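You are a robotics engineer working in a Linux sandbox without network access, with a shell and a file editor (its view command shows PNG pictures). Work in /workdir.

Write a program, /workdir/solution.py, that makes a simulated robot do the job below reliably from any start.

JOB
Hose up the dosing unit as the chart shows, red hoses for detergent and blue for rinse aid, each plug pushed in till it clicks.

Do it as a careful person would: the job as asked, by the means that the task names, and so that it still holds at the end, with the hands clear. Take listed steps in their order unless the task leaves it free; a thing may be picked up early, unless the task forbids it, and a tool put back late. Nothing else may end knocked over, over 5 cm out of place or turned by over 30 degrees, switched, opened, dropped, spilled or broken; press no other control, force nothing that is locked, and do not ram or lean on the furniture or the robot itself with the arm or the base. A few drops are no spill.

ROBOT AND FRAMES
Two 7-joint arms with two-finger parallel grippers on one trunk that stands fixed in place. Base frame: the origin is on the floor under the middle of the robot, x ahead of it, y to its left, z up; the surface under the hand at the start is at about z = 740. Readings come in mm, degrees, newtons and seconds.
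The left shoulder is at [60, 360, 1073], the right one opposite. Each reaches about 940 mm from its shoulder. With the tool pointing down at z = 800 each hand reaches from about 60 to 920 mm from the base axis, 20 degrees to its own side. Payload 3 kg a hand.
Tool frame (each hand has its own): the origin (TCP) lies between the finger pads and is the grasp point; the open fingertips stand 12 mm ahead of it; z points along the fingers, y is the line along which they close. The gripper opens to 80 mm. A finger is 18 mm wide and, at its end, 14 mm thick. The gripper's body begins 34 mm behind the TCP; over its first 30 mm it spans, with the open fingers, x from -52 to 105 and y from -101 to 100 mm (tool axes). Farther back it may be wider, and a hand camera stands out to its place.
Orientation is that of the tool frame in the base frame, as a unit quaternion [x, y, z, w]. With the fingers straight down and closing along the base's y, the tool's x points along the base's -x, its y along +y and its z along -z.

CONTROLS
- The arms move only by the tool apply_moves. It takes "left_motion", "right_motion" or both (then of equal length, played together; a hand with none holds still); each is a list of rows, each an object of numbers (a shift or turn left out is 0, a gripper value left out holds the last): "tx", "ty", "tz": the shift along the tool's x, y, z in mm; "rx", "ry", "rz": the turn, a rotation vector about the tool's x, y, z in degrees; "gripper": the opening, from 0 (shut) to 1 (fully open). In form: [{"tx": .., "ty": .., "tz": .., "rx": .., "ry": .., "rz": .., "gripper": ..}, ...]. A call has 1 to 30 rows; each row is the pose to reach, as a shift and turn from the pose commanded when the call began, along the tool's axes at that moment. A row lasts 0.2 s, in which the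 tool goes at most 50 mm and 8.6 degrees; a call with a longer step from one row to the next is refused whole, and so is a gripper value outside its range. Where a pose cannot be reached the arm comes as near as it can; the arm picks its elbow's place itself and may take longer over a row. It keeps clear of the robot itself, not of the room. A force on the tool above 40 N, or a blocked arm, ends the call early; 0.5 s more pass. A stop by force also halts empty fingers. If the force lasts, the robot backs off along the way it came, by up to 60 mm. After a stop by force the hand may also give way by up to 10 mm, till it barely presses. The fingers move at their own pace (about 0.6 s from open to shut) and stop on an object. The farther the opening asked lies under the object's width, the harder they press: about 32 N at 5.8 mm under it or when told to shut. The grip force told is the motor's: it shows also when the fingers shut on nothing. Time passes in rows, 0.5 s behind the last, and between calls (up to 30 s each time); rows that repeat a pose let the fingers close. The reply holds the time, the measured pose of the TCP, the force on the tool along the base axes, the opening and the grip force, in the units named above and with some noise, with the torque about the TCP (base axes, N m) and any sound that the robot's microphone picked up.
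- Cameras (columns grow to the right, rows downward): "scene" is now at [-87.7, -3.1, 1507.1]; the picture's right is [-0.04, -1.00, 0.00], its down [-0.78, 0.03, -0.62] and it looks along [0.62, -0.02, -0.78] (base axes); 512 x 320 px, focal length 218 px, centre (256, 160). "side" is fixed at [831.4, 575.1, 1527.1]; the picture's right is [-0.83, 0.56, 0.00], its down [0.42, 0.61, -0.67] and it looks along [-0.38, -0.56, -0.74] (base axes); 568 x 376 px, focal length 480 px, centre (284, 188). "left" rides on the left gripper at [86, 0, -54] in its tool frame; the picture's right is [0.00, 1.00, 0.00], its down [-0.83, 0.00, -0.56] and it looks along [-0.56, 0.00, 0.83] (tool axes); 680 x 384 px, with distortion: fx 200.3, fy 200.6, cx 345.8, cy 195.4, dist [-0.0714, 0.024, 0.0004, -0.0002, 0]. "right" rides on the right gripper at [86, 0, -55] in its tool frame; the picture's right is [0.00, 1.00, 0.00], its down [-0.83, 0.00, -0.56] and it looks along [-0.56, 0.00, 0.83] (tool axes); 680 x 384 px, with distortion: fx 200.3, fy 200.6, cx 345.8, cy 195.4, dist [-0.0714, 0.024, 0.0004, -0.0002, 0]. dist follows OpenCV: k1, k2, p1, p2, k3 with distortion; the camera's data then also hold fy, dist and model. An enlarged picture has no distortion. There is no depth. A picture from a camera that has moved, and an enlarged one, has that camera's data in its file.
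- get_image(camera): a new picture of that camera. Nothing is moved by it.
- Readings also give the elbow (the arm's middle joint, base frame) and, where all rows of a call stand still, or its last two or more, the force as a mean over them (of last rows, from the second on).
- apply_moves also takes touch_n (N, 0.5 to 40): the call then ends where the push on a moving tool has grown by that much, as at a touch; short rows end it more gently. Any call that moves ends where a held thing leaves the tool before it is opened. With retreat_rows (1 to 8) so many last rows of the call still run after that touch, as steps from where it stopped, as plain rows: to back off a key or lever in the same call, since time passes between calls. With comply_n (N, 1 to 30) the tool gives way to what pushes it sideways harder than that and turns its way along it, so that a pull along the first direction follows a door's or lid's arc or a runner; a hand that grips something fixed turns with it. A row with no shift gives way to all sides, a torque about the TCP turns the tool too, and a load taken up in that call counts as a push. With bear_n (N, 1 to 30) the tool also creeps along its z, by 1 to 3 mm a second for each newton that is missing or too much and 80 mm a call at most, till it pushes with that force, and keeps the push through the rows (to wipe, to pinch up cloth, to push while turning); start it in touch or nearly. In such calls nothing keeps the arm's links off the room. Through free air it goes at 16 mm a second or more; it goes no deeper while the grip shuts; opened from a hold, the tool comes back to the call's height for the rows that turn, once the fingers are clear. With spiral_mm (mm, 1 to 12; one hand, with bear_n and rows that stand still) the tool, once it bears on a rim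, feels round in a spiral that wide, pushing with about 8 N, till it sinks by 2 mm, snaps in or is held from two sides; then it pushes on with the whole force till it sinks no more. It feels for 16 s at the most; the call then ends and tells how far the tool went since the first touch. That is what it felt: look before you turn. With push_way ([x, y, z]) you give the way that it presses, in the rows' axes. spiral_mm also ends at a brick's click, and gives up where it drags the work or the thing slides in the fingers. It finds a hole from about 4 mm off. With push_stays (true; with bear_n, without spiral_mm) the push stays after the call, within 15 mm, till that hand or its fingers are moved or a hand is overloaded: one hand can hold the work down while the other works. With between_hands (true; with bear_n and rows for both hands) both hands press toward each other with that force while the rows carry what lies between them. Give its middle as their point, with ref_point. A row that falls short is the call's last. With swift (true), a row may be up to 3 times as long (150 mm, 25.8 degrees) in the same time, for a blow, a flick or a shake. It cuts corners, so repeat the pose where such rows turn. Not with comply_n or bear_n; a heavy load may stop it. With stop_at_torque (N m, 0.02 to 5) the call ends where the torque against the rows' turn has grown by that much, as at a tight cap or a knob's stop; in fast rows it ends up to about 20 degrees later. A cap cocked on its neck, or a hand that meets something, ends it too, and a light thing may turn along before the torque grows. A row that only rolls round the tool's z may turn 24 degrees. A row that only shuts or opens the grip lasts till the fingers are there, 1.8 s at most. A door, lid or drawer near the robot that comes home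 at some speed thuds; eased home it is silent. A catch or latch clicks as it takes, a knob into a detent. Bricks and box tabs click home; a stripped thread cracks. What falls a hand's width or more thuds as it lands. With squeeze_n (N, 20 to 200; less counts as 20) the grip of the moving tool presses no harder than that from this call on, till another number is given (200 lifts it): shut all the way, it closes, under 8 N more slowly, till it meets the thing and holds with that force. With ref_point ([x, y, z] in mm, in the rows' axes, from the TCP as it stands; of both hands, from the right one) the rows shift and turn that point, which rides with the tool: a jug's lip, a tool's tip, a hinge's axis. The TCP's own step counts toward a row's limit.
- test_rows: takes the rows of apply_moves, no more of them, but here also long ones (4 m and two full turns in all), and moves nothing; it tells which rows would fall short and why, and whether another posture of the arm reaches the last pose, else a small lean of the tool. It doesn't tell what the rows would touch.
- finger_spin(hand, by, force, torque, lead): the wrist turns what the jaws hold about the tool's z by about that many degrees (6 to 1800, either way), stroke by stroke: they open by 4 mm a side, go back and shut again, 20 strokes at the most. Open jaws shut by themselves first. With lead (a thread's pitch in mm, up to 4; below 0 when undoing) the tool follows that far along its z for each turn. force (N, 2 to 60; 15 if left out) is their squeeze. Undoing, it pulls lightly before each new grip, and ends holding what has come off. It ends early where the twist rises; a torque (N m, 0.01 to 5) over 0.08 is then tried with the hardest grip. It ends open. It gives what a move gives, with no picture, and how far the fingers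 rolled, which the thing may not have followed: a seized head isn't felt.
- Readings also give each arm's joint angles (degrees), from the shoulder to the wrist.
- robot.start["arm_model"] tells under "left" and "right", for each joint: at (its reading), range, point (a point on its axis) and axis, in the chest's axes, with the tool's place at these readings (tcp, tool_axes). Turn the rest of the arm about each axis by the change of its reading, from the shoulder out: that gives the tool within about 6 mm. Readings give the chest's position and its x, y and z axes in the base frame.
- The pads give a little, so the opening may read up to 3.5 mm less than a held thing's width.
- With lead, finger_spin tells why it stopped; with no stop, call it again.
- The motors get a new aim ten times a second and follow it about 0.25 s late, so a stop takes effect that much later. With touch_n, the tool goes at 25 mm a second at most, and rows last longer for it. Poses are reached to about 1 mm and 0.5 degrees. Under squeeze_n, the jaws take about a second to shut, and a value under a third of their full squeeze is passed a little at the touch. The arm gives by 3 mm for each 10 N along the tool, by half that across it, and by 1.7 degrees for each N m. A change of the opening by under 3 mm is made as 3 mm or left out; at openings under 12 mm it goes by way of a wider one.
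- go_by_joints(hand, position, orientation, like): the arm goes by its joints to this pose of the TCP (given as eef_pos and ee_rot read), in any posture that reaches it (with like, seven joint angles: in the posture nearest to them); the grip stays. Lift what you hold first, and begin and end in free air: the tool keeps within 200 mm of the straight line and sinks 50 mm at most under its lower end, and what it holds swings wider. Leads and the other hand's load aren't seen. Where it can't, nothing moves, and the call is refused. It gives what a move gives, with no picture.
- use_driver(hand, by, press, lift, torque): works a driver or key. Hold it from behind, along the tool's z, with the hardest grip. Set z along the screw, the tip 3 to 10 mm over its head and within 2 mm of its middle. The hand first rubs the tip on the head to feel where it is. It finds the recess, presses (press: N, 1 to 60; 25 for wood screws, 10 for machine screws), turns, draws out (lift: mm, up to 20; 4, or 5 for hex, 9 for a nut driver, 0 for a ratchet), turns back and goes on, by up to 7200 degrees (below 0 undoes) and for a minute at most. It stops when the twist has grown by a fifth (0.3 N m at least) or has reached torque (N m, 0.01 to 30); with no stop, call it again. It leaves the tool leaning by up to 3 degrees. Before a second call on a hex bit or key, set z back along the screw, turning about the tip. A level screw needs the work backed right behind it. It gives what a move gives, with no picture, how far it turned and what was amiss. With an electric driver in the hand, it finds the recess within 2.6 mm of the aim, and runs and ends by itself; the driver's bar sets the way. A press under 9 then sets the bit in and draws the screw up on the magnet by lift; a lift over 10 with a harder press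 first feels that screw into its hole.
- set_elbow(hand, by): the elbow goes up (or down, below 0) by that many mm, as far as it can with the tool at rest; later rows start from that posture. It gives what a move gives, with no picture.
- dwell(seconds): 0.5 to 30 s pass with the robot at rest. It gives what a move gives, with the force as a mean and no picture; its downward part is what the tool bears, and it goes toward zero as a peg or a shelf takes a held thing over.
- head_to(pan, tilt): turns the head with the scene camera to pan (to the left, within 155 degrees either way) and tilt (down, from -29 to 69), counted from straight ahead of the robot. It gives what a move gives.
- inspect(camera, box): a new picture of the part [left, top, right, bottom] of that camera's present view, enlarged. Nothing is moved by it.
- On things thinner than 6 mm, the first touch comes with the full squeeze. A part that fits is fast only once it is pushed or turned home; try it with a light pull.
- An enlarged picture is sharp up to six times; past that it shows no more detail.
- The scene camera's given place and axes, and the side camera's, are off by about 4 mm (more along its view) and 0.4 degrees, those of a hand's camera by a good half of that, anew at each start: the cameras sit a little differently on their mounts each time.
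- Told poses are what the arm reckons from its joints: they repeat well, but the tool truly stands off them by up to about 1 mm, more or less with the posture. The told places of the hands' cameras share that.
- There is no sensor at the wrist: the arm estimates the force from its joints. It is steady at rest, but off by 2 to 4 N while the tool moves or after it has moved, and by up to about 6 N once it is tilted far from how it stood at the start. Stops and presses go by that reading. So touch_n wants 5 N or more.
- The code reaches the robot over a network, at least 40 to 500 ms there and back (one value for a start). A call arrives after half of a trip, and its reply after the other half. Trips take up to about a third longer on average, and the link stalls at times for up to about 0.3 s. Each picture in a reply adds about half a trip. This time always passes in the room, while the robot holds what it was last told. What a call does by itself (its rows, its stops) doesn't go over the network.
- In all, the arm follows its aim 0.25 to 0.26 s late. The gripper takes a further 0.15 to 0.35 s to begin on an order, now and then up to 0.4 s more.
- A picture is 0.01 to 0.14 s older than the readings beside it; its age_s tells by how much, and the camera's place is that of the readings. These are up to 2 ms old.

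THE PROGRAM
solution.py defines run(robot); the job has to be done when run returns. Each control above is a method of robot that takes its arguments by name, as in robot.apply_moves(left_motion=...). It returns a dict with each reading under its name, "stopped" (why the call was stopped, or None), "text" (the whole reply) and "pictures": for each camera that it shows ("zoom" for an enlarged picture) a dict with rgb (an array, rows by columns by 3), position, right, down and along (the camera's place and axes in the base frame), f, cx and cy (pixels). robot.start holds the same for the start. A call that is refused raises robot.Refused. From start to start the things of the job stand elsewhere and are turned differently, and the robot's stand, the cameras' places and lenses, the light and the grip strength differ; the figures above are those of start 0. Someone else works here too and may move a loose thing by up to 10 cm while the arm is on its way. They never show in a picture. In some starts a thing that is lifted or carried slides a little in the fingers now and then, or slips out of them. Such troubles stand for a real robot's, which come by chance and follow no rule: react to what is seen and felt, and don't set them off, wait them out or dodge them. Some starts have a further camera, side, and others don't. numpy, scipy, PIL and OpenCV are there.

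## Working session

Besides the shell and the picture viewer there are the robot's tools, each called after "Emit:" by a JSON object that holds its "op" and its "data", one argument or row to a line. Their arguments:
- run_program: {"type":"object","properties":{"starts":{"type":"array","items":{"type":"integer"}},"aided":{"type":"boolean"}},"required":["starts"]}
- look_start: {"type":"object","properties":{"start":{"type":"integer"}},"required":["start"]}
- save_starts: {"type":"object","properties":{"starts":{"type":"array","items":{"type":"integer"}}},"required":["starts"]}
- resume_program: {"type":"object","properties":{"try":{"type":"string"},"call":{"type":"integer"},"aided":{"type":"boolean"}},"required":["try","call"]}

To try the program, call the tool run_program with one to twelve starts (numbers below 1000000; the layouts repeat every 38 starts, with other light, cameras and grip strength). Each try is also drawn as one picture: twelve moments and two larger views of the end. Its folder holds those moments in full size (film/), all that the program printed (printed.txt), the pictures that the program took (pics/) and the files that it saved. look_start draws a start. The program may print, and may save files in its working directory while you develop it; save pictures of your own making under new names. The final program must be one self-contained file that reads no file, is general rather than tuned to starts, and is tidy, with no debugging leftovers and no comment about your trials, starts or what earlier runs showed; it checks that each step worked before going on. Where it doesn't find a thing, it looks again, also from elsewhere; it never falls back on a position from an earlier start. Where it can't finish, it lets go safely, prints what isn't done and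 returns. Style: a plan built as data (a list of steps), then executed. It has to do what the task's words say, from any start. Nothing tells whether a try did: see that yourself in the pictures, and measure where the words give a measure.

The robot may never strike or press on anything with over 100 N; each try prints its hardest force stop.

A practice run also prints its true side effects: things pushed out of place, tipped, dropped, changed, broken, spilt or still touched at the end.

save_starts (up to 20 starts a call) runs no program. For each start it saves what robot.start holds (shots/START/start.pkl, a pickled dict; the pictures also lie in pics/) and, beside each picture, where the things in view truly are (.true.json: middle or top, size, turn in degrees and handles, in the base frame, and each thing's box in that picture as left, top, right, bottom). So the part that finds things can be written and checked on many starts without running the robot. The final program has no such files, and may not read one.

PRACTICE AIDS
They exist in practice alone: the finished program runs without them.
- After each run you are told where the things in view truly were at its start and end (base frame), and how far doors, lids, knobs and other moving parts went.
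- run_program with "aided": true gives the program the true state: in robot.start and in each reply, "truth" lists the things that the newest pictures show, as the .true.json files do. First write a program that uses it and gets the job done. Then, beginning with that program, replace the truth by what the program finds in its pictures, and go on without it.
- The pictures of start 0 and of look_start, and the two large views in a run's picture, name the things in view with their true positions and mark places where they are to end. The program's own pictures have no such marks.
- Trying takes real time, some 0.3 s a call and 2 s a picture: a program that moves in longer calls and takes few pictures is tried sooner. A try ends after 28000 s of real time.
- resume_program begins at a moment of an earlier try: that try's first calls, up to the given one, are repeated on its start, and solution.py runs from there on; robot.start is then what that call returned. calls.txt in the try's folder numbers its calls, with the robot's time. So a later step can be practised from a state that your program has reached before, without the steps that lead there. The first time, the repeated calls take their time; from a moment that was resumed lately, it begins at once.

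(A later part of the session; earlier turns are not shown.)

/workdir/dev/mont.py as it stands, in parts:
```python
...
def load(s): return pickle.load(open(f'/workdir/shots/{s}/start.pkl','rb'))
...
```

```bash
cd /workdir && cat src/50_rig.py dev/e1.py dev/e2.py dev/lib.py dev/show.py dev/v2.py
```

```text
class Trouble(Exception):
    """A move or a step did not come out as meant."""


class Rig:
    """The robot with its latest readings, and the ways to move and to look."""

    def __init__(self, robot):
        self.robot, self.readings = robot, robot.start
        self.arms = {hand: Arm(robot.start, hand) for hand in HANDS}
        self.mounts = {hand: np.zeros(6) for hand in HANDS}
        self.lenses = {hand: self.lens(hand, robot.start["pictures"][hand]) for hand in HANDS}
        self.wall = -560.0
        self.random = np.random.default_rng(0)

    def lens(self, hand, picture):
        place, rot = self.pose(hand)
        axes = np.array([picture[k] for k in ("right", "down", "along")]) @ rot
        return (np.array(picture["position"]) - place) @ rot, axes, picture["f"], vec(picture["cx"], picture["cy"])

    def pose(self, hand):
        return vec(*self.readings[hand + "_eef_pos"]), Rotation.from_quat(self.readings[hand + "_ee_rot"]).as_matrix()

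    def joints(self, hand):
        return vec(*self.readings[hand + "_joint angles"])

    def gap(self, hand):
        return self.readings[hand + "_finger_gap"]

    def call(self, control, **arguments):
        reply = getattr(self.robot, control)(**arguments)
        if "left_eef_pos" in reply:
            self.readings = reply
        return reply

    def look(self, hand, box):
        picture = self.call("inspect", camera=hand, box=[int(v) for v in box])["pictures"]["zoom"]
        return View(picture, hand, self.pose(hand)[1]).correct(self.mounts[hand])

    def look_at(self, hand, point, radius):
        """An enlarged picture of what lies within about `radius` of a point."""
        (place, rot), (offset, axes, focal, centre) = self.pose(hand), self.lenses[hand]
        local = axes @ ((point - place) @ rot - offset)
        half = np.clip(focal * radius / local[2], 32, 190) * vec(680 / 384, 1)
        middle = np.clip(local[:2] / local[2] * focal + centre, half, vec(680, 384) - half)
        return self.look(hand, [*(middle - half), *(middle + half)])

    def grip(self, hand, opening):
        return self.call("apply_moves", **{hand + "_motion": [{"gripper": opening / 80}] * 2})

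    def glide(self, goals, step=30, opening=None, **options):
        """Moves each given hand in a straight line to its pose; with options, a stop is the caller's to read."""
        for _ in range(4):
            ways = {}
            for hand, (place, rot) in goals.items():
                now, axes = self.pose(hand)
                ways[hand] = np.append((place - now) @ axes, Rotation.from_matrix(axes.T @ rot).as_rotvec(degrees=True))
            count = max(1, *(math.ceil(max(np.linalg.norm(w[:3]) / step, np.linalg.norm(w[3:]) / 7)) for w in ways.values()))
            extra = {} if opening is None else {"gripper": opening / 80}
            rows = {hand + "_motion": [dict(zip(("tx", "ty", "tz", "rx", "ry", "rz"), (way * i / count).tolist()), **extra)
                                       for i in range(1, min(count, 30) + 1)] for hand, way in ways.items()}
            reply = self.call("apply_moves", **rows, **options)
            if options:
                return reply
            if reply["stopped"]:
                raise Trouble(reply["stopped"])
            if all(self.has_reached(hand, *goal) for hand, goal in goals.items()):
                return reply
        raise Trouble("an arm fell short of its pose")

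    def has_reached(self, hand, place, rot):
        now, axes = self.pose(hand)
        return np.linalg.norm(now - place) < 4 and Rotation.from_matrix(axes.T @ rot).magnitude() < math.radians(2.5)

    def strain(self, hand, q):
        """How bad each posture is: near a joint's limit, the wall, the table, the trunk or a singularity."""
        arm = self.arms[hand]
        points = arm.forward(q)[2]
        elbow, wrist = points[:, 3], points[:, 5]
        margin = np.minimum(q - arm.low, arm.high - q)
        slack = np.linalg.svd(arm.jacobian(q)[2], compute_uv=False)[:, -1]
        return (4 * np.exp(-margin / vec(10, 10, 10, 3, 10, 10, 10)).sum(1) + 3 * np.exp(-slack / 0.08)
                + np.exp((self.wall + 185 - elbow[:, 1]) / 15) + np.exp((self.wall + 165 - wrist[:, 1]) / 15)
                + np.exp((1200 - elbow[:, 2]) / 60) + np.exp((90 - SIDE[hand] * elbow[:, 1]) / 50)
                + np.linalg.norm(q - vec(10, 10, 0, 135, 0, 55, 0), axis=1) / 200)

    def posture(self, hand, place, rot, tries=120):
        """The least strained posture for a pose, and its strain; None if there is none."""
        arm = self.arms[hand]
        q, reached = arm.inverse(place, rot, arm.home + self.random.normal(size=(tries, 7)) * [40, 30, 40, 20, 90, 30, 90])
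        if not reached.any():
            return None, math.inf
        strain = self.strain(hand, q[reached])
        return q[reached][strain.argmin()], strain.min()

    def route(self, hand, goal, spread):
        """Postures on the way to a goal posture that keep the TCP on the straight line at the least strain."""
        arm, start = self.arms[hand], self.joints(hand)
        ends = arm.forward(np.array([start, goal]))[0]
        legs = math.ceil(max(np.abs(goal - start).max() / 45, np.linalg.norm(ends[1] - ends[0]) / 250, 0.1))
        paths, costs = start[None, None], np.zeros(1)
        for share in np.arange(1, legs + 1) / legs:
            layer = goal[None]
            if share < 1:
                seeds = start + (goal - start) * share + self.random.normal(size=(150, 7)) * spread * self.random.random((150, 1))
                layer, reached = arm.inverse(ends[0] + (ends[1] - ends[0]) * share, None, seeds, 15)
                layer = layer[reached] if reached.any() else layer
            total = costs[:, None] + ((layer[None] - paths[:, -1, None]) ** 2).sum(2) / 2000 + self.strain(hand, layer)
            paths, costs = np.concatenate([paths[total.argmin(0)], layer[:, None]], 1), total.min(0)
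        return paths[0, 1:]

    def swing(self, hand, place, rot, like=None):
        """Takes a hand through free air to a pose by the joints, in a good posture or one like the given."""
        arm = self.arms[hand]
        for spread in (15, 25, 35):
            goal = self.posture(hand, place, rot)[0] if like is None else arm.inverse(place, rot, like)[0][0]
            if goal is None:
                raise Trouble("a pose is out of reach")
            try:
                for q in self.route(hand, goal, spread):
                    tcp, axes = arm.forward(q)[:2]
                    reply = self.call("go_by_joints", hand=hand, position=tcp[0].tolist(), like=q.tolist(),
                                      orientation=Rotation.from_matrix(axes[0]).as_quat().tolist())
                    if reply["stopped"]:
                        raise Trouble(reply["stopped"])
                break
            except self.robot.Refused:
                continue
        if not self.has_reached(hand, place, rot):
            self.glide({hand: (place, rot)})


import pickle
np.set_printoptions(precision=0,suppress=True,linewidth=200)
SOCK=dict(boiler=(0,50,785),tank=(0,-50,785),bout=(-10,165,826),bin=(-10,220,826),rout=(-10,288,826),rin=(-10,343,826),rcan=(-8,480,863),bcan=(-8,558,863))
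TH=43
DOWN=grip_frame(-X,Z,0)
class Bot:
    def __init__(s,robot):
        s.r=robot; s.last=robot.start; s.arms={h:Arm(robot.start,h) for h in HANDS}; s.rng=np.random.default_rng(0); s.n=0
    def pose(s,h): return np.array(s.last[h+'_eef_pos'],float),Rotation.from_quat(s.last[h+'_ee_rot']).as_matrix()
    def q(s,h): return np.array(s.last[h+'_joint angles'],float)
    def call(s,name,**k):
        r=getattr(s.r,name)(**k)
        if 'left_eef_pos' in r: s.last=r
        if r['stopped']: print('   STOP',name,r['stopped'][:150])
        if 'heard' in r['text']: print('   ',[l for l in r['text'].split('\n') if 'heard' in l])
        return r
    def rows(s,h,p,R,n,g=None):
        p0,R0=s.pose(h); d=R0.T@(p-p0); w=Rotation.from_matrix(R0.T@R).as_rotvec(degrees=True); out=[]
        for i in range(1,n+1):
            row=dict(zip(('tx','ty','tz','rx','ry','rz'),map(float,np.r_[d,w]*i/n)))
            if g is not None: row['gripper']=g
            out.append(row)
        return out
    def move(s,goals,mm=30,deg=7,g=None,**k):
        n=1
        for h,(p,R) in goals.items():
            p0,R0=s.pose(h); n=max(n,math.ceil(np.linalg.norm(p-p0)/mm),math.ceil(np.degrees(Rotation.from_matrix(R0.T@R).magnitude())/deg))
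        while True:
            m={h+'_motion':s.rows(h,p,R,n,g)[:30] for h,(p,R) in goals.items()}
            r=s.call('apply_moves',**m,**k)
            if n<=30 or r['stopped']: break
            n-=30
        for h,(p,R) in goals.items(): print('  move',h,s.pose(h)[0],'err %.1f'%np.linalg.norm(s.pose(h)[0]-p),s.q(h),s.last[h+'_elbow'],'t',r['time'])
        return r
    def grip(s,h,g): return s.call('apply_moves',**{h+'_motion':[{'gripper':g}]*2})
    def strain(s,h,q):
        a=s.arms[h]; tcp,rot,P,W=a.forward(q); J=a.jacobian(q)[2]
        m=np.minimum(q-a.low,a.high-q); c=(4*np.exp(-m/vec(10,10,10,3,10,10,10))).sum(1)
        sg=np.linalg.svd(J,compute_uv=False)[:,-1]; c+=3*np.exp(-sg/0.08)
        E=P[:,3]; c+=np.exp((s.wall+130-np.minimum(E[:,1],P[:,5,1]))/25)+np.exp((1200-E[:,2])/60)+np.exp((90-SIDE[h]*E[:,1])/50)
        return c+np.linalg.norm(q-vec(10,10,0,135,0,55,0),axis=1)/200
    def posture(s,h,p,R):
        a=s.arms[h]; q,ok=a.inverse(p,R,a.home+s.rng.normal(size=(150,7))*[40,30,40,20,90,30,90]); q=q[ok]
        return q[np.argmin(s.strain(h,q))]
    def travel(s,h,p,R,q=None):
        a=s.arms[h]
        if q is None: q=s.posture(h,p,R)
        else: q=a.inverse(p,R,q)[0][0]
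        q0=s.q(h); p0=s.pose(h)[0]; n=math.ceil(np.abs(q-q0).max()/50)
        for i in range(1,n+1):
            qi=a.inverse(p0+(p-p0)*i/n,None,q0+(q-q0)*i/n)[0][0]; t,r=a.forward(qi)[:2]
            rep=s.call('go_by_joints',hand=h,position=t[0].tolist(),orientation=Rotation.from_matrix(r[0]).as_quat().tolist(),like=qi.tolist())
            print('  travel',h,t[0],qi,'dq',s.q(h)-qi,'err %.1f'%np.linalg.norm(s.pose(h)[0]-t[0]),'t',rep['time'])
            if rep['stopped']: return rep
    def shot(s,cam,name,box=None):
        r=s.call('get_image',camera=cam) if box is None else s.call('inspect',camera=cam,box=box)
        if cam in HANDS: r['tool']=s.pose(cam)
        pickle.dump(r,open(name+'.pkl','wb')); return r
    def side(s,name):
        c=s.r.start['pictures']['side']; Q=(s.b+vec(-90,250,820)-c['position']); u=c['cx']+c['f']*(Q@c['right'])/(Q@c['along']); v=c['cy']+c['f']*(Q@c['down'])/(Q@c['along'])
        l=int(np.clip(u-165,0,568-330)); t=int(np.clip(v-100,0,376-218))
        return s.shot('side',name,[l,t,l+330,t+218])
    def take(s,h,c,tip):
        R=grip_frame(tip,Z,TH); p=c-4.5*tip
        s.move({h:(vec(p[0],p[1],860),R)}); s.move({h:(vec(p[0],p[1],772),R)},g=0.36)
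        s.move({h:(vec(p[0],p[1],750),R)},mm=3,touch_n=6); z=s.pose(h)[0][2]
        s.move({h:(vec(p[0],p[1],max(z+1.5,756)),R)}); s.grip(h,0); print('took',h,z,s.last[h+'_finger_gap'])
    def insert(s,h,name,psi):
        S=s.b+SOCK[name]; d=heading(psi); R=grip_frame(-Z,-d,TH); p=S-8*d
        q=s.posture(h,p+25*Z,R); print('insert',name,q)
        s.travel(h,p-70*d+120*Z,R,q); s.move({h:(p+80*Z,R)}); s.shot(h,name+'_hover'); s.move({h:(p+37*Z,R)},mm=15); s.shot(h,name+'_low',[230,90,460,220]); s.side(name+'_side')
        r=s.call('apply_moves',**{h+'_motion':[{}]*3},bear_n=25,spiral_mm=5,push_way=(R.T@-Z).tolist())
        print('  seated',name,(s.pose(h)[0]-p).round(1).tolist(),s.q(h),r['time'],[l for l in r['text'].split('\n') if 'since' in l])
        s.shot(h,name+'_in',[230,90,460,220]); s.grip(h,0.4); p=s.pose(h)[0]
        s.move({h:(p-40*R[:,2],R)},mm=15);s.move({h:(p-130*d+110*Z,R)})
    def rest(s,h):
        s.travel(h,vec(s.b[0]-200,s.b[1]+(560 if h=='left' else -60),1050),grip_frame(heading(180-45*SIDE[h]),Z,0))
def hoses(T):
    out=[]
    for i,t in enumerate(T):
        if t['name'].endswith(' hose'):
            C=np.array(t['corners']); pr=[]
            for u in T[i+1:i+3]:
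                c=np.array(u['centre']); e=C[np.argmin(np.linalg.norm(C-c,axis=1))]; a=c-e; a[2]=0; pr.append((c,unit(a)))
            out.append(sorted(pr,key=lambda e:-e[0][1]))
    return out
def setup(robot):
    b=Bot(robot); T=robot.start['truth']
    bl=[t for t in T if t['name']=='blanking plug'][0]['centre']; b.b=vec(bl[0],bl[1],0); b.wall=bl[1]-325
    return b,hoses(T)
def install(b,hose,ends,mid):
    for h,(c,tip) in zip(HANDS,hose): b.take(h,c,tip)
    b.move({h:(b.pose(h)[0]+vec(0,-15*SIDE[h],70),b.pose(h)[1]) for h in HANDS})
    b.move({h:(b.b+vec(-200,mid+170*SIDE[h],980),grip_frame(Y*SIDE[h],Z,0)) for h in HANDS})
    for h,name,psi in ends:
        b.insert(h,name,psi); b.rest(h)
    b.side(name+'_done'); b.shot('scene',name+'_scene',[150,60,360,191])
import pickle
SURVEY=[134,8,557,247]
def run(robot):
    rig=Rig(robot); R=turn(Y,15)@grip_frame(-X,Z,0); out={}
    rig.glide({h:(vec(500,205*SIDE[h]-40,1080),R) for h in HANDS})
    first=[rig.look(h,SURVEY) for h in HANDS]; out['first']=[v.__dict__ for v in first]
    u=find_unit(first); print(u.poses); views=[]
    for yaw in (-50,50,0):
        rig.glide({h:(u.at(-90,-25+205*SIDE[h]-1.6*yaw,1080),turn(Z,yaw)@turn(Y,15-abs(yaw)/4)@grip_frame(-X,Z,0)) for h in HANDS})
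        print(yaw,[rig.readings[h+'_elbow'] for h in HANDS])
        views+=[rig.look(h,SURVEY) for h in HANDS]
    out['views']=[v.__dict__ for v in views]; out['truth']=robot.start.get('truth')
    pickle.dump(out,open('data.pkl','wb'))
    u,m=calibrate(views,u); print({k:(v[0].round(1).tolist(),round(v[1],2)) for k,v in u.poses.items()})
import sys,pickle,glob,time; sys.path.insert(0,'/workdir/dev')
for f in sorted(glob.glob('/workdir/src/*.py')): exec(compile(open(f).read(),f,'exec'))
from pm import grid
np.set_printoptions(precision=1,suppress=True,linewidth=200)
def mk(d):
    v=View.__new__(View); v.__dict__.update(d); return v
def bgr(v): return np.clip(v[::-1,::-1,::-1],0,255).astype(np.uint8).copy()
def draw(sc,hoses,label=''):
    im=np.clip(sc.rgb[:,:,::-1],0,255).astype(np.uint8).copy(); k=sc.step/1.1; im=cv2.resize(im,None,fx=k,fy=k)
    P=lambda p: tuple(np.round((sc.cell(p)[::-1]+.5)*k-.5).astype(int).tolist())
    for i,h in enumerate(hoses):
        col=[(0,255,255),(0,255,0),(255,255,0),(255,0,255),(255,255,255)][i%5]
        for p in h.path: cv2.circle(im,P(p),2 if h.covered else 1,col,-1)
        for p in h.plugs: cv2.line(im,P(p.centre),P(p.centre+30*p.tip),col,2)
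    for p in sc.plugs: cv2.circle(im,P(p.centre),4,(255,255,255),1)
    im=im[::-1,::-1].copy(); cv2.putText(im,label,(5,25),0,0.8,(0,255,255),2); return im
def datasets():
    for s in range(12):
        d=pickle.load(open(f'/workdir/runs/006_start{s}/data.pkl','rb')); vs=[View(d[h+'A'],h,d[h+'A']['tool'][1]) for h in HANDS]
        u,m=calibrate(vs,find_unit(vs)); yield s,vs,u
    for s in range(12,18):
        d=pickle.load(open(f'/workdir/runs/011_start{s}/data.pkl','rb')); vs=[mk(v) for v in d['views']]
        u,m=calibrate(vs,find_unit([mk(v) for v in d['first']])); yield s,vs[-2:],u
exec(open('dev/lib.py').read()); exec(open('dev/show.py').read())
import stats
ims={}
for s,vs,po in pickle.load(open('dev/D.pkl','rb')):
    vs=[mk(v) for v in vs]; u=Unit(po); t=time.time(); sc=Scene(vs,u,u.at(-345,-520,0),u.at(20,450,0),1.5); t1=time.time(); H=sc.find_hoses()
    T=[(c,a) for n,pr in stats.plugs(s)[1] for c,a in pr]; e=[]
    for p in sc.plugs:
        c,a=min(T,key=lambda t:np.linalg.norm(t[0]-p.centre)); e.append('%.0f/%.0f'%(np.linalg.norm((c-p.centre)[:2]),np.degrees(np.arccos(min(1,a@p.tip)))))
    print(s,len(sc.plugs),' '.join(e),[(h.colour[0],len(h.plugs),len(h.path),int(h.covered)) for h in H],'%.1f %.1f'%(t1-t,time.time()-t1))
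    ims[s]=draw(sc,H,str(s))
cv2.imwrite('view/a.png',grid([ims[int(a)] for a in sys.argv[1:]],2))
```

```bash
cd /workdir && cat dev/stats.py dev/pm.py dev/scan.py && ls shots/0 shots/0/pics runs/009_start9 && python -c "
import json;d=json.load(open('shots/0/pics/000_scene.true.json'));print(json.dumps(d)[:3500])"
```

```text
import sys; sys.path.insert(0,'/workdir/dev')
from kin import *; from tr import truth
def box(lo,hi,n=7):
    g=np.stack(np.meshgrid(*[np.linspace(a,b,max(2,int((b-a)/n)+1)) for a,b in zip(lo,hi)]),-1).reshape(-1,3)
    return g[((g==lo)|(g==hi)).any(1)]
HAND=np.vstack([box((-17,-92,-45),(17,92,-37)),box((-24,-101,-100),(24,101,-46)),box((-52,-14,-82),(-28,14,-41)),box((75,-14,-82),(106,14,-46)),box((-44,-44,-160),(44,44,-104),14)])
FING=np.vstack([box((-9,13,-10),(9,27,12)),box((-9,-27,-10),(9,-13,12)),box((-11,20,-37),(11,40,-10)),box((-11,-40,-37),(11,-20,-10))])
FIX=[((-46,-76,0),(22,76,785)),((-9,-9,0),(9,9,823)),((-56,133,0),(36,375,826)),((-66,160,755),(-50,348,815)),((-45,441,0),(30,596,845)),((-25,463,0),(10,574,863)),((-55,433,0),(40,604,760))]
def clear(P,b):
    d=1e9
    for lo,hi in FIX:
        lo=np.array(lo)+b;hi=np.array(hi)+b; d=min(d,np.linalg.norm(np.maximum(0,np.maximum(lo-P,P-hi)),axis=1).min())
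    return d
def plugs(s):
    T=truth(s); b=[t for t in T if t['name']=='blanking plug'][0]['centre']; b=A(b[0],b[1],0); out=[]
    import json
    T=json.load(open(f'/workdir/shots/{s}/pics/000_scene.true.json'))['things']
    for i,t in enumerate(T):
        if t['name'].endswith(' hose'):
            C=np.array(t['corners']); pr=[]
            for u in T[i+1:i+3]:
                c=np.array(u['centre']); e=C[np.argmin(np.linalg.norm(C-c,axis=1))]; a=c-e; a[2]=0; pr.append((c,unit(a)))
            out.append((t['name'],pr))
    return b,out
if __name__=='__main__':
  from collections import Counter
  cnt=Counter()
  for s in range(38):
    b,H=plugs(s); line=[]
    for n,pr in H:
        code=''
        for c,a in pr:
            def test(th,ro,al,z):
                ax=Rot.from_rotvec(Z*al,degrees=True).apply(a); R=hold(ax,Rot.from_rotvec(ax*ro,degrees=True).apply(Z),th); p=c-a*3; p[2]=c[2]-748+z
                P=HAND@R.T+p
                return min(clear(P,b),clear(FING@R.T+p,b),P[:,2].min()-742)
            if test(41,0,0,757)>5: code+='T'; continue
            if any(test(th,0,0,759)>5 for th in (0,-15,15,-25,25)): code+='S'; continue
            if any(test(th,ro,al,759)>5 for th in (0,-20,20) for ro in (-12,0,12) for al in(-20,0,20)): code+='s'; continue
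            code+='-'
        line.append(n[0]+':'+code+'%4.0f'%np.linalg.norm(pr[0][0]-pr[1][0])); cnt[code]+=1
    print(s,'  '.join(line))
  print(cnt)
import sys,pickle,numpy as np,cv2
def pic(f):
    r=pickle.load(open(f,'rb')); return list(r['pictures'].values())[0]
def grid(ims,cols):
    h=max(i.shape[0] for i in ims); w=max(i.shape[1] for i in ims)
    ims=[np.pad(i,((0,h-i.shape[0]),(0,w-i.shape[1]),(0,0))) for i in ims]
    while len(ims)%cols: ims.append(np.zeros_like(ims[0]))
    return np.vstack([np.hstack(ims[i:i+cols]) for i in range(0,len(ims),cols)])
if __name__=='__main__':
    d=sys.argv[1]; out=sys.argv[2]; sc=float(sys.argv[3]); cols=int(sys.argv[4]); ims=[]
    for n in sys.argv[5:]:
        rot=n.endswith('^'); n=n.rstrip('^')
        im=pic(f'{d}/{n}.pkl')['rgb'][:,:,::-1].copy()
        if rot: im=im[::-1,::-1].copy()
        im=cv2.resize(im,None,fx=sc,fy=sc,interpolation=cv2.INTER_CUBIC); cv2.putText(im,n,(5,20),0,0.7,(0,255,255),2); ims.append(im)
    cv2.imwrite(out,grid(ims,cols))
import sys; sys.path.insert(0,'/workdir/dev')
from kin import *
import stats; from stats import HAND,FING,clear
stats.FIX[:]=[((-40,-75,0),(27,75,785)),((-9,-9,0),(9,9,811)),((-5,-5,0),(5,5,823)),((-58,134,0),(35,377,826)),((-65,163,755),(-50,348,815)),((-42,441,0),(25,596,845)),((-25,463,0),(10,574,863)),((-48,433,0),(35,604,760))]
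np.set_printoptions(precision=0,suppress=True,linewidth=200)
st=load(0)
def allik(h,p,R):
    "self-motion by q7; returns rows of q5,q6,q7,q4, elbow, wrist"
    S=A(60,360 if h=='left' else -360,1073); a=Arm(st,h); out=[]
    for q7 in np.arange(-209,119,3.):
        q=a.at.copy(); q[6]=q7; t,B,P,W=a.fk(q)
        w=p+R@B.T@(P[5]-t); a6=R@B.T@W[5]
        d=np.linalg.norm(w-S); l1=math.hypot(316,82.5); l2=math.hypot(384,82.5)
        if d>l1+l2-3: continue
        aw=math.acos((l2*l2+d*d-l1*l1)/(2*l2*d)); cone=aw+math.atan2(82.5,384)
        u=(S-w)/d; e1=unit(u-a6*(u@a6)); e2=np.cross(a6,e1); c=math.cos(cone)/(u@e1)
        if abs(c)>1: continue
        for sg in (1,-1):
            a5=c*e1+sg*math.sqrt(1-c*c)*e2; n=unit(a5-u*(a5@u)); E=w+l2*(u*math.cos(aw)+n*math.sin(aw))
            a4=np.cross(u,n); a4*=np.sign(W[3]@np.cross(S-P[5],P[3]-P[5]))
            def ang(x,y,ax): return math.degrees(math.atan2(np.cross(x,y)@ax,x@y))
            s5=np.sign(W[4]@(P[3]-P[5]))
            q5=(a.at[4]+ang(a4,a6,s5*a5)-ang(W[3],W[5],W[4])+180)%360-180
            q6=(a.at[5]+ang(s5*a5,R[:,2],a6)-ang(W[4],B[:,2],W[5])+100)%360-100
            ae=math.acos((l1*l1+l2*l2-d*d)/(2*l1*l2)); d0=np.linalg.norm(P[5]-S); ae0=math.acos((l1*l1+l2*l2-d0*d0)/(2*l1*l2))
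            q4=a.at[3]+math.degrees(ae0-ae)
            m=min(164-abs(q5),q6+33,179-q6,q7+209,119-q7,174-q4,q4-6)
            out.append((m,q4,q5,q6,q7,*E,*w))
    return np.array(out).reshape(-1,11)
SOCK=dict(boiler=(0,50,785),tank=(0,-50,785),bout=(-10,165,826),bin=(-10,220,826),rout=(-10,288,826),rin=(-10,343,826),rcan=(-8,480,863),bcan=(-8,558,863))
if __name__=='__main__':
  th=float(sys.argv[1])
  for name in sys.argv[2:]:
    print('==',name)
    for psi in range(-60,91,10):
        R=hold(-Z,-head(psi),th); p0=np.array(SOCK[name])+A(0,0,17)-8*head(psi)
        cl=min(clear(HAND@R.T+p0,A(0,0,0)),clear((FING@R.T+p0)[(FING@R.T)[:,2]>-10],A(0,0,0))+3)
        line=f'psi {psi:4d} clear {cl:4.0f} |'
        if cl<1: continue
        for h in ('left','right'):
            for bx,by in [(558,-235),(558,-285),(608,-285),(658,-235),(658,-335)]:
                o=allik(h,p0+A(bx,by,0),R)
                o=o[(o[:,7]>1180)&(o[:,6]>by-325+100)&(o[:,9]>by-325+100)]
                if len(o)==0 or o[:,0].max()<0: line+='      --     '; continue
                k=o[np.argmax(o[:,0])]; line+=f' {k[0]:2.0f}({k[2]:4.0f},{k[3]:3.0f})'
            line+=' |'
        print(line)
runs/009_start9:
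boiler_hover.pkl
boiler_in.pkl
boiler_low.pkl
boiler_side.pkl
bout_done.pkl
bout_hover.pkl
bout_in.pkl
bout_low.pkl
bout_scene.pkl
bout_side.pkl
calls.txt
film
film.png
pics
printed.txt
rcan_hover.pkl
rcan_in.pkl
rcan_low.pkl
rcan_side.pkl
rin_done.pkl
rin_hover.pkl
rin_in.pkl
rin_low.pkl
rin_scene.pkl
rin_side.pkl
solution.py

shots/0:
pics
start.pkl

shots/0/pics:
000_left.json
000_left.png
000_left.true.json
000_right.json
000_right.png
000_right.true.json
000_scene.json
000_scene.png
000_scene.true.json
000_side.json
000_side.png
000_side.true.json
{"time_s": 0.0, "things": [{"name": "red hose", "centre": [409.0, 113.0, 744.0], "corners": [[399.0, 353.0, 748.0], [421.0, -127.0, 748.0], [421.0, -127.0, 748.0], [399.0, 353.0, 748.0]], "top_z": 749.0, "box": [161, 177, 279, 188]}, {"name": "red hose plug", "centre": [397.0, 377.0, 748.0], "size": [17.0, 17.0, 51.0], "yaw": -74.0, "tilt": 90, "foot_top_z": [740.0, 757.0], "box": [148, 183, 162, 189]}, {"name": "red hose plug", "centre": [423.0, -151.0, 748.0], "size": [17.0, 17.0, 51.0], "yaw": -95.0, "tilt": 90, "foot_top_z": [740.0, 757.0], "box": [279, 174, 291, 180]}, {"name": "blue hose", "centre": [440.0, -25.0, 744.0], "corners": [[420.0, -264.0, 748.0], [420.0, -264.0, 748.0], [452.0, 216.0, 748.0], [452.0, 216.0, 748.0]], "top_z": 749.0, "box": [198, 172, 312, 177]}, {"name": "blue hose plug", "centre": [451.0, 239.0, 748.0], "size": [17.0, 17.0, 51.0], "yaw": 14.0, "tilt": 90, "foot_top_z": [740.0, 757.0], "box": [185, 171, 198, 177]}, {"name": "blue hose plug", "centre": [419.0, -287.0, 748.0], "size": [17.0, 17.0, 51.0], "yaw": 49.0, "tilt": 90, "foot_top_z": [740.0, 757.0], "box": [311, 174, 324, 179]}, {"name": "red hose", "centre": [525.0, -100.0, 746.0], "corners": [[536.0, 138.0, 750.0], [518.0, -338.0,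 748.0], [518.0, -338.0, 748.0], [536.0, 138.0, 750.0]], "top_z": 752.0, "box": [217, 155, 324, 162]}, {"name": "red hose plug", "centre": [538.0, 162.0, 749.0], "size": [17.0, 17.0, 51.0], "yaw": 83.0, "tilt": 87, "foot_top_z": [739.0, 759.0], "box": [206, 155, 218, 160]}, {"name": "red hose plug", "centre": [516.0, -361.0, 748.0], "size": [17.0, 17.0, 51.0], "yaw": -9.0, "tilt": 90, "foot_top_z": [740.0, 757.0], "box": [324, 156, 336, 160]}, {"name": "blue hose", "centre": [519.0, 47.0, 746.0], "corners": [[486.0, -189.0, 749.0], [486.0, -189.0, 749.0], [551.0, 284.0, 749.0], [551.0, 284.0, 749.0]], "top_z": 752.0, "box": [185, 155, 292, 165]}, {"name": "blue hose plug", "centre": [554.0, 307.0, 748.0], "size": [17.0, 17.0, 51.0], "yaw": 157.0, "tilt": 90, "foot_top_z": [740.0, 757.0], "box": [174, 153, 185, 158]}, {"name": "blue hose plug", "centre": [481.0, -212.0, 748.0], "size": [17.0, 17.0, 51.0], "yaw": 30.0, "tilt": 90, "foot_top_z": [740.0, 757.0], "box": [292, 162, 304, 168]}, {"name": "blanking plug", "centre": [658.0, -235.0, 798.0], "size": [17.0, 17.0, 51.0], "yaw": 90.0, "tilt": 0, "foot_top_z": [772.0, 823.0]}, {"name": "stacking post", "centre": [478.0, 480.0, 785.0], "size": [22.0, 22.0, 70.0], "yaw": 90.0, "tilt": 0, "foot_top_z": [750.0, 820.0], "box": [125, 159, 136, 170]}, {"name": "hose chart", "centre": [846.0, 19.0, 903.0], "size": [420.0, 193.0, 325.0], "yaw": -105.0, "tilt": 0, "foot_top_z": [740.0, 1065.0], "box": [198, 41, 292, 131]}, {"name": "orange marker peg", "centre": [420.0, 509.0, 767.0], "size": [18.0, 18.0, 34.0], "yaw": 90.0, "tilt": 0, "foot_top_z": [750.0, 784.0], "box": [118, 176, 125, 182]}]}
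```

View /workdir/runs/009_start9/film.png

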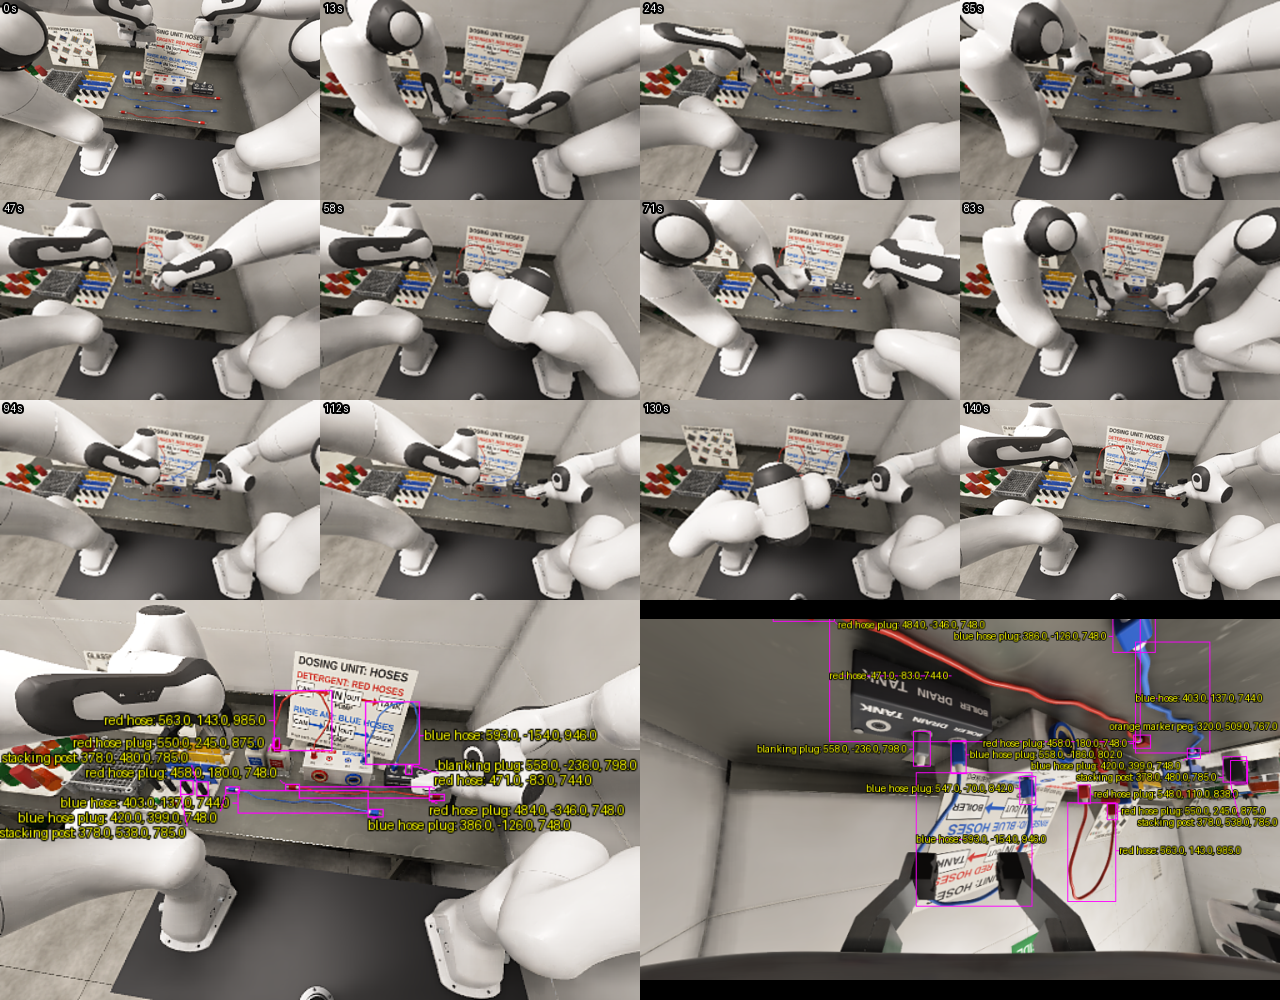

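```bash
cd /workdir && python dev/v2.py 0 1 2 3 4 5 6 7 | cut -c1-200 && python dev/stats.py
```

```text
0 8 1/2 2/1 3/2 3/3 1/2 2/1 2/2 2/3 [('r', 2, 61, 1), ('b', 2, 61, 0), ('r', 2, 61, 0), ('b', 2, 61, 1)] 0.2 0.5
1 7 2/0 4/3 3/0 1/2 1/3 2/2 2/1 [('r', 2, 61, 0), ('b', 2, 61, 1), ('r', 2, 62, 1), ('b', 1, 54, 1)] 0.2 0.3
2 8 3/5 1/0 3/1 3/0 3/2 3/0 2/1 2/2 [('r', 2, 61, 0), ('b', 2, 61, 0), ('b', 2, 61, 1), ('r', 2, 61, 1)] 0.2 0.3
3 8 1/2 2/1 2/2 1/1 2/1 2/0 2/1 2/2 [('r', 2, 61, 0), ('b', 2, 62, 0), ('b', 2, 61, 0), ('r', 2, 61, 0)] 0.2 0.3
4 8 2/0 2/2 1/2 2/0 2/3 2/1 2/2 2/3 [('r', 2, 61, 0), ('b', 2, 61, 0), ('b', 2, 61, 1), ('r', 2, 62, 1)] 0.1 0.3
5 8 3/1 3/0 2/3 2/1 4/2 3/1 3/0 4/0 [('b', 2, 62, 0), ('r', 2, 61, 0), ('b', 2, 62, 1), ('r', 2, 61, 0)] 0.1 0.3
6 8 1/2 1/1 1/1 2/1 1/1 0/2 1/1 0/2 [('r', 2, 61, 0), ('b', 2, 61, 0), ('b', 2, 61, 1), ('r', 2, 61, 0)] 0.2 0.3
7 8 3/1 4/2 3/3 1/2 3/2 2/0 3/0 1/1 [('r', 2, 61, 0), ('b', 2, 61, 0), ('b', 2, 61, 0), ('r', 2, 61, 0)] 0.1 0.3
8 8 3/1 2/2 3/2 3/2 2/2 3/2 2/0 2/2 [('r', 2, 61, 0), ('b', 2, 61, 0), ('b', 2, 61, 0), ('r', 2, 61, 0)] 0.1 0.3
9 8 4/2 4/3 3/2 3/3 4/1 4/1 3/2 3/2 [('r', 2, 61, 0), ('b', 2, 61, 0), ('b', 2, 61, 0), ('r', 2, 61, 0)] 0.1 0.3
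10 8 4/2 3/1 4/3 2/2 3/1 4/1 4/0 3/2 [('r', 2, 61, 0), ('b', 2, 61, 0), ('r', 2, 61, 0), ('b', 2, 61, 1)] 0.1 0.3
11 8 1/1 4/0 2/3 5/1 6/1 2/1 1/1 4/2 [('r', 2, 61, 0), ('b', 2, 61, 0), ('r', 2, 61, 0), ('b', 2, 61, 0)] 0.1 0.3
12 8 1/2 2/1 1/2 3/1 2/2 2/1 0/2 2/2 [('r', 2, 61, 0), ('b', 2, 61, 0), ('b', 2, 61, 0), ('r', 2, 61, 0)] 0.2 0.3
13 8 1/0 2/1 1/2 1/1 2/1 0/0 2/1 2/3 [('b', 2, 61, 0), ('r', 2, 61, 0), ('r', 2, 61, 0), ('b', 2, 62, 1)] 0.1 0.3
14 8 1/4 1/1 2/5 1/1 1/1 2/2 1/1 1/1 [('r', 2, 61, 0), ('b', 2, 61, 0), ('b', 2, 61, 0), ('r', 2, 61, 0)] 0.2 0.3
15 8 0/1 2/1 0/3 2/3 2/2 1/1 2/1 1/1 [('r', 2, 61, 0), ('b', 2, 61, 0), ('b', 2, 61, 0), ('r', 2, 61, 0)] 0.1 0.3
16 8 2/3 2/4 3/1 3/3 1/2 2/1 1/1 2/3 [('r', 2, 62, 1), ('b', 2, 61, 1), ('b', 2, 61, 0), ('r', 2, 61, 0)] 0.1 0.3
17 8 1/2 3/0 1/1 1/2 2/1 1/4 0/0 1/0 [('r', 2, 61, 0), ('b', 2, 61, 1), ('b', 2, 61, 0), ('r', 2, 61, 0)] 0.1 0.3
0 r:TT 529  b:TT 527  r:-S 523  b:-T 524
1 r:TT 407  b:TT 521  r:-S 518  b:s- 520
2 r:TT 528  b:TT 505  r:-S 528  b:sT 527
3 r:TT 527  b:TT 527  r:-S 527  b:-- 526
4 r:-T 525  b:TT 521  r:-S 527  b:TS 527
5 r:TT 491  b:TT 526  r:-S 527  b:-S 527
6 r:TT 527  b:TT 527  r:-T 523  b:-S 526
7 r:TT 527  b:TT 527  r:-S 527  b:-T 527
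8 r:TT 527  b:TT 527  r:-S 528  b:-S 527
9 r:TT 527  b:TT 529  r:-S 527  b:SS 526
10 r:TT 528  b:TT 527  r:-s 526  b:s- 508
11 r:TT 527  b:TT 529  r:-S 524  b:-- 530
12 r:TT 528  b:TT 527  r:-- 528  b:TT 528
13 r:TT 527  b:-T 528  r:-T 527  b:TS 528
14 r:TT 527  b:TT 527  r:-S 528  b:sS 527
15 r:TT 527  b:TT 527  r:-s 527  b:TT 527
16 r:TT 527  b:TT 528  r:-S 523  b:SS 524
17 r:TT 523  b:TT 527  r:-S 527  b:S- 527
18 r:TT 527  b:TT 527  r:-S 527  b:sT 527
19 r:TT 527  b:TT 527  r:-S 527  b:TS 527
20 r:-T 528  b:TT 521  r:sS 529  b:Ts 529
21 r:TT 527  b:TT 528  r:-S 527  b:-S 527
22 r:TT 527  b:-- 528  r:sS 527  b:TT 527
23 r:TT 527  b:-T 526  r:ss 524  b:SS 521
24 r:TT 527  b:s- 527  r:sS 527  b:TT 527
25 r:TT 527  b:TT 527  r:s- 529  b:TS 511
26 r:TT 527  b:TT 518  r:sT 522  b:-- 528
27 r:TT 527  b:TT 512  r:-T 527  b:TT 529
28 r:TT 527  b:TT 525  r:-s 526  b:T- 512
29 r:TT 527  b:T- 522  r:sT 526  b:TS 516
30 r:TT 527  b:-T 510  r:-T 497  b:sS 517
31 r:TT 527  b:-T 520  r:ss 517  b:TS 527
32 r:TT 527  b:-s 525  r:s- 520  b:TT 527
33 r:TT 528  b:TT 525  r:-S 521  b:SS 517
34 r:TT 522  b:TT 517  r:sS 526  b:s- 528
35 r:TT 527  b:TT 527  r:-T 528  b:-- 527
36 r:TT 522  b:TT 525  r:-S 527  b:-S 527
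37 r:TT 527  b:-T 527  r:-T 520  b:-S 525
Counter({'TT': 71, '-S': 24, '-T': 15, 's-': 6, '--': 6, 'TS': 6, 'sS': 6, 'sT': 4, 'SS': 4, '-s': 4, 'ss': 2, 'T-': 2, 'S-': 1, 'Ts': 1})
```

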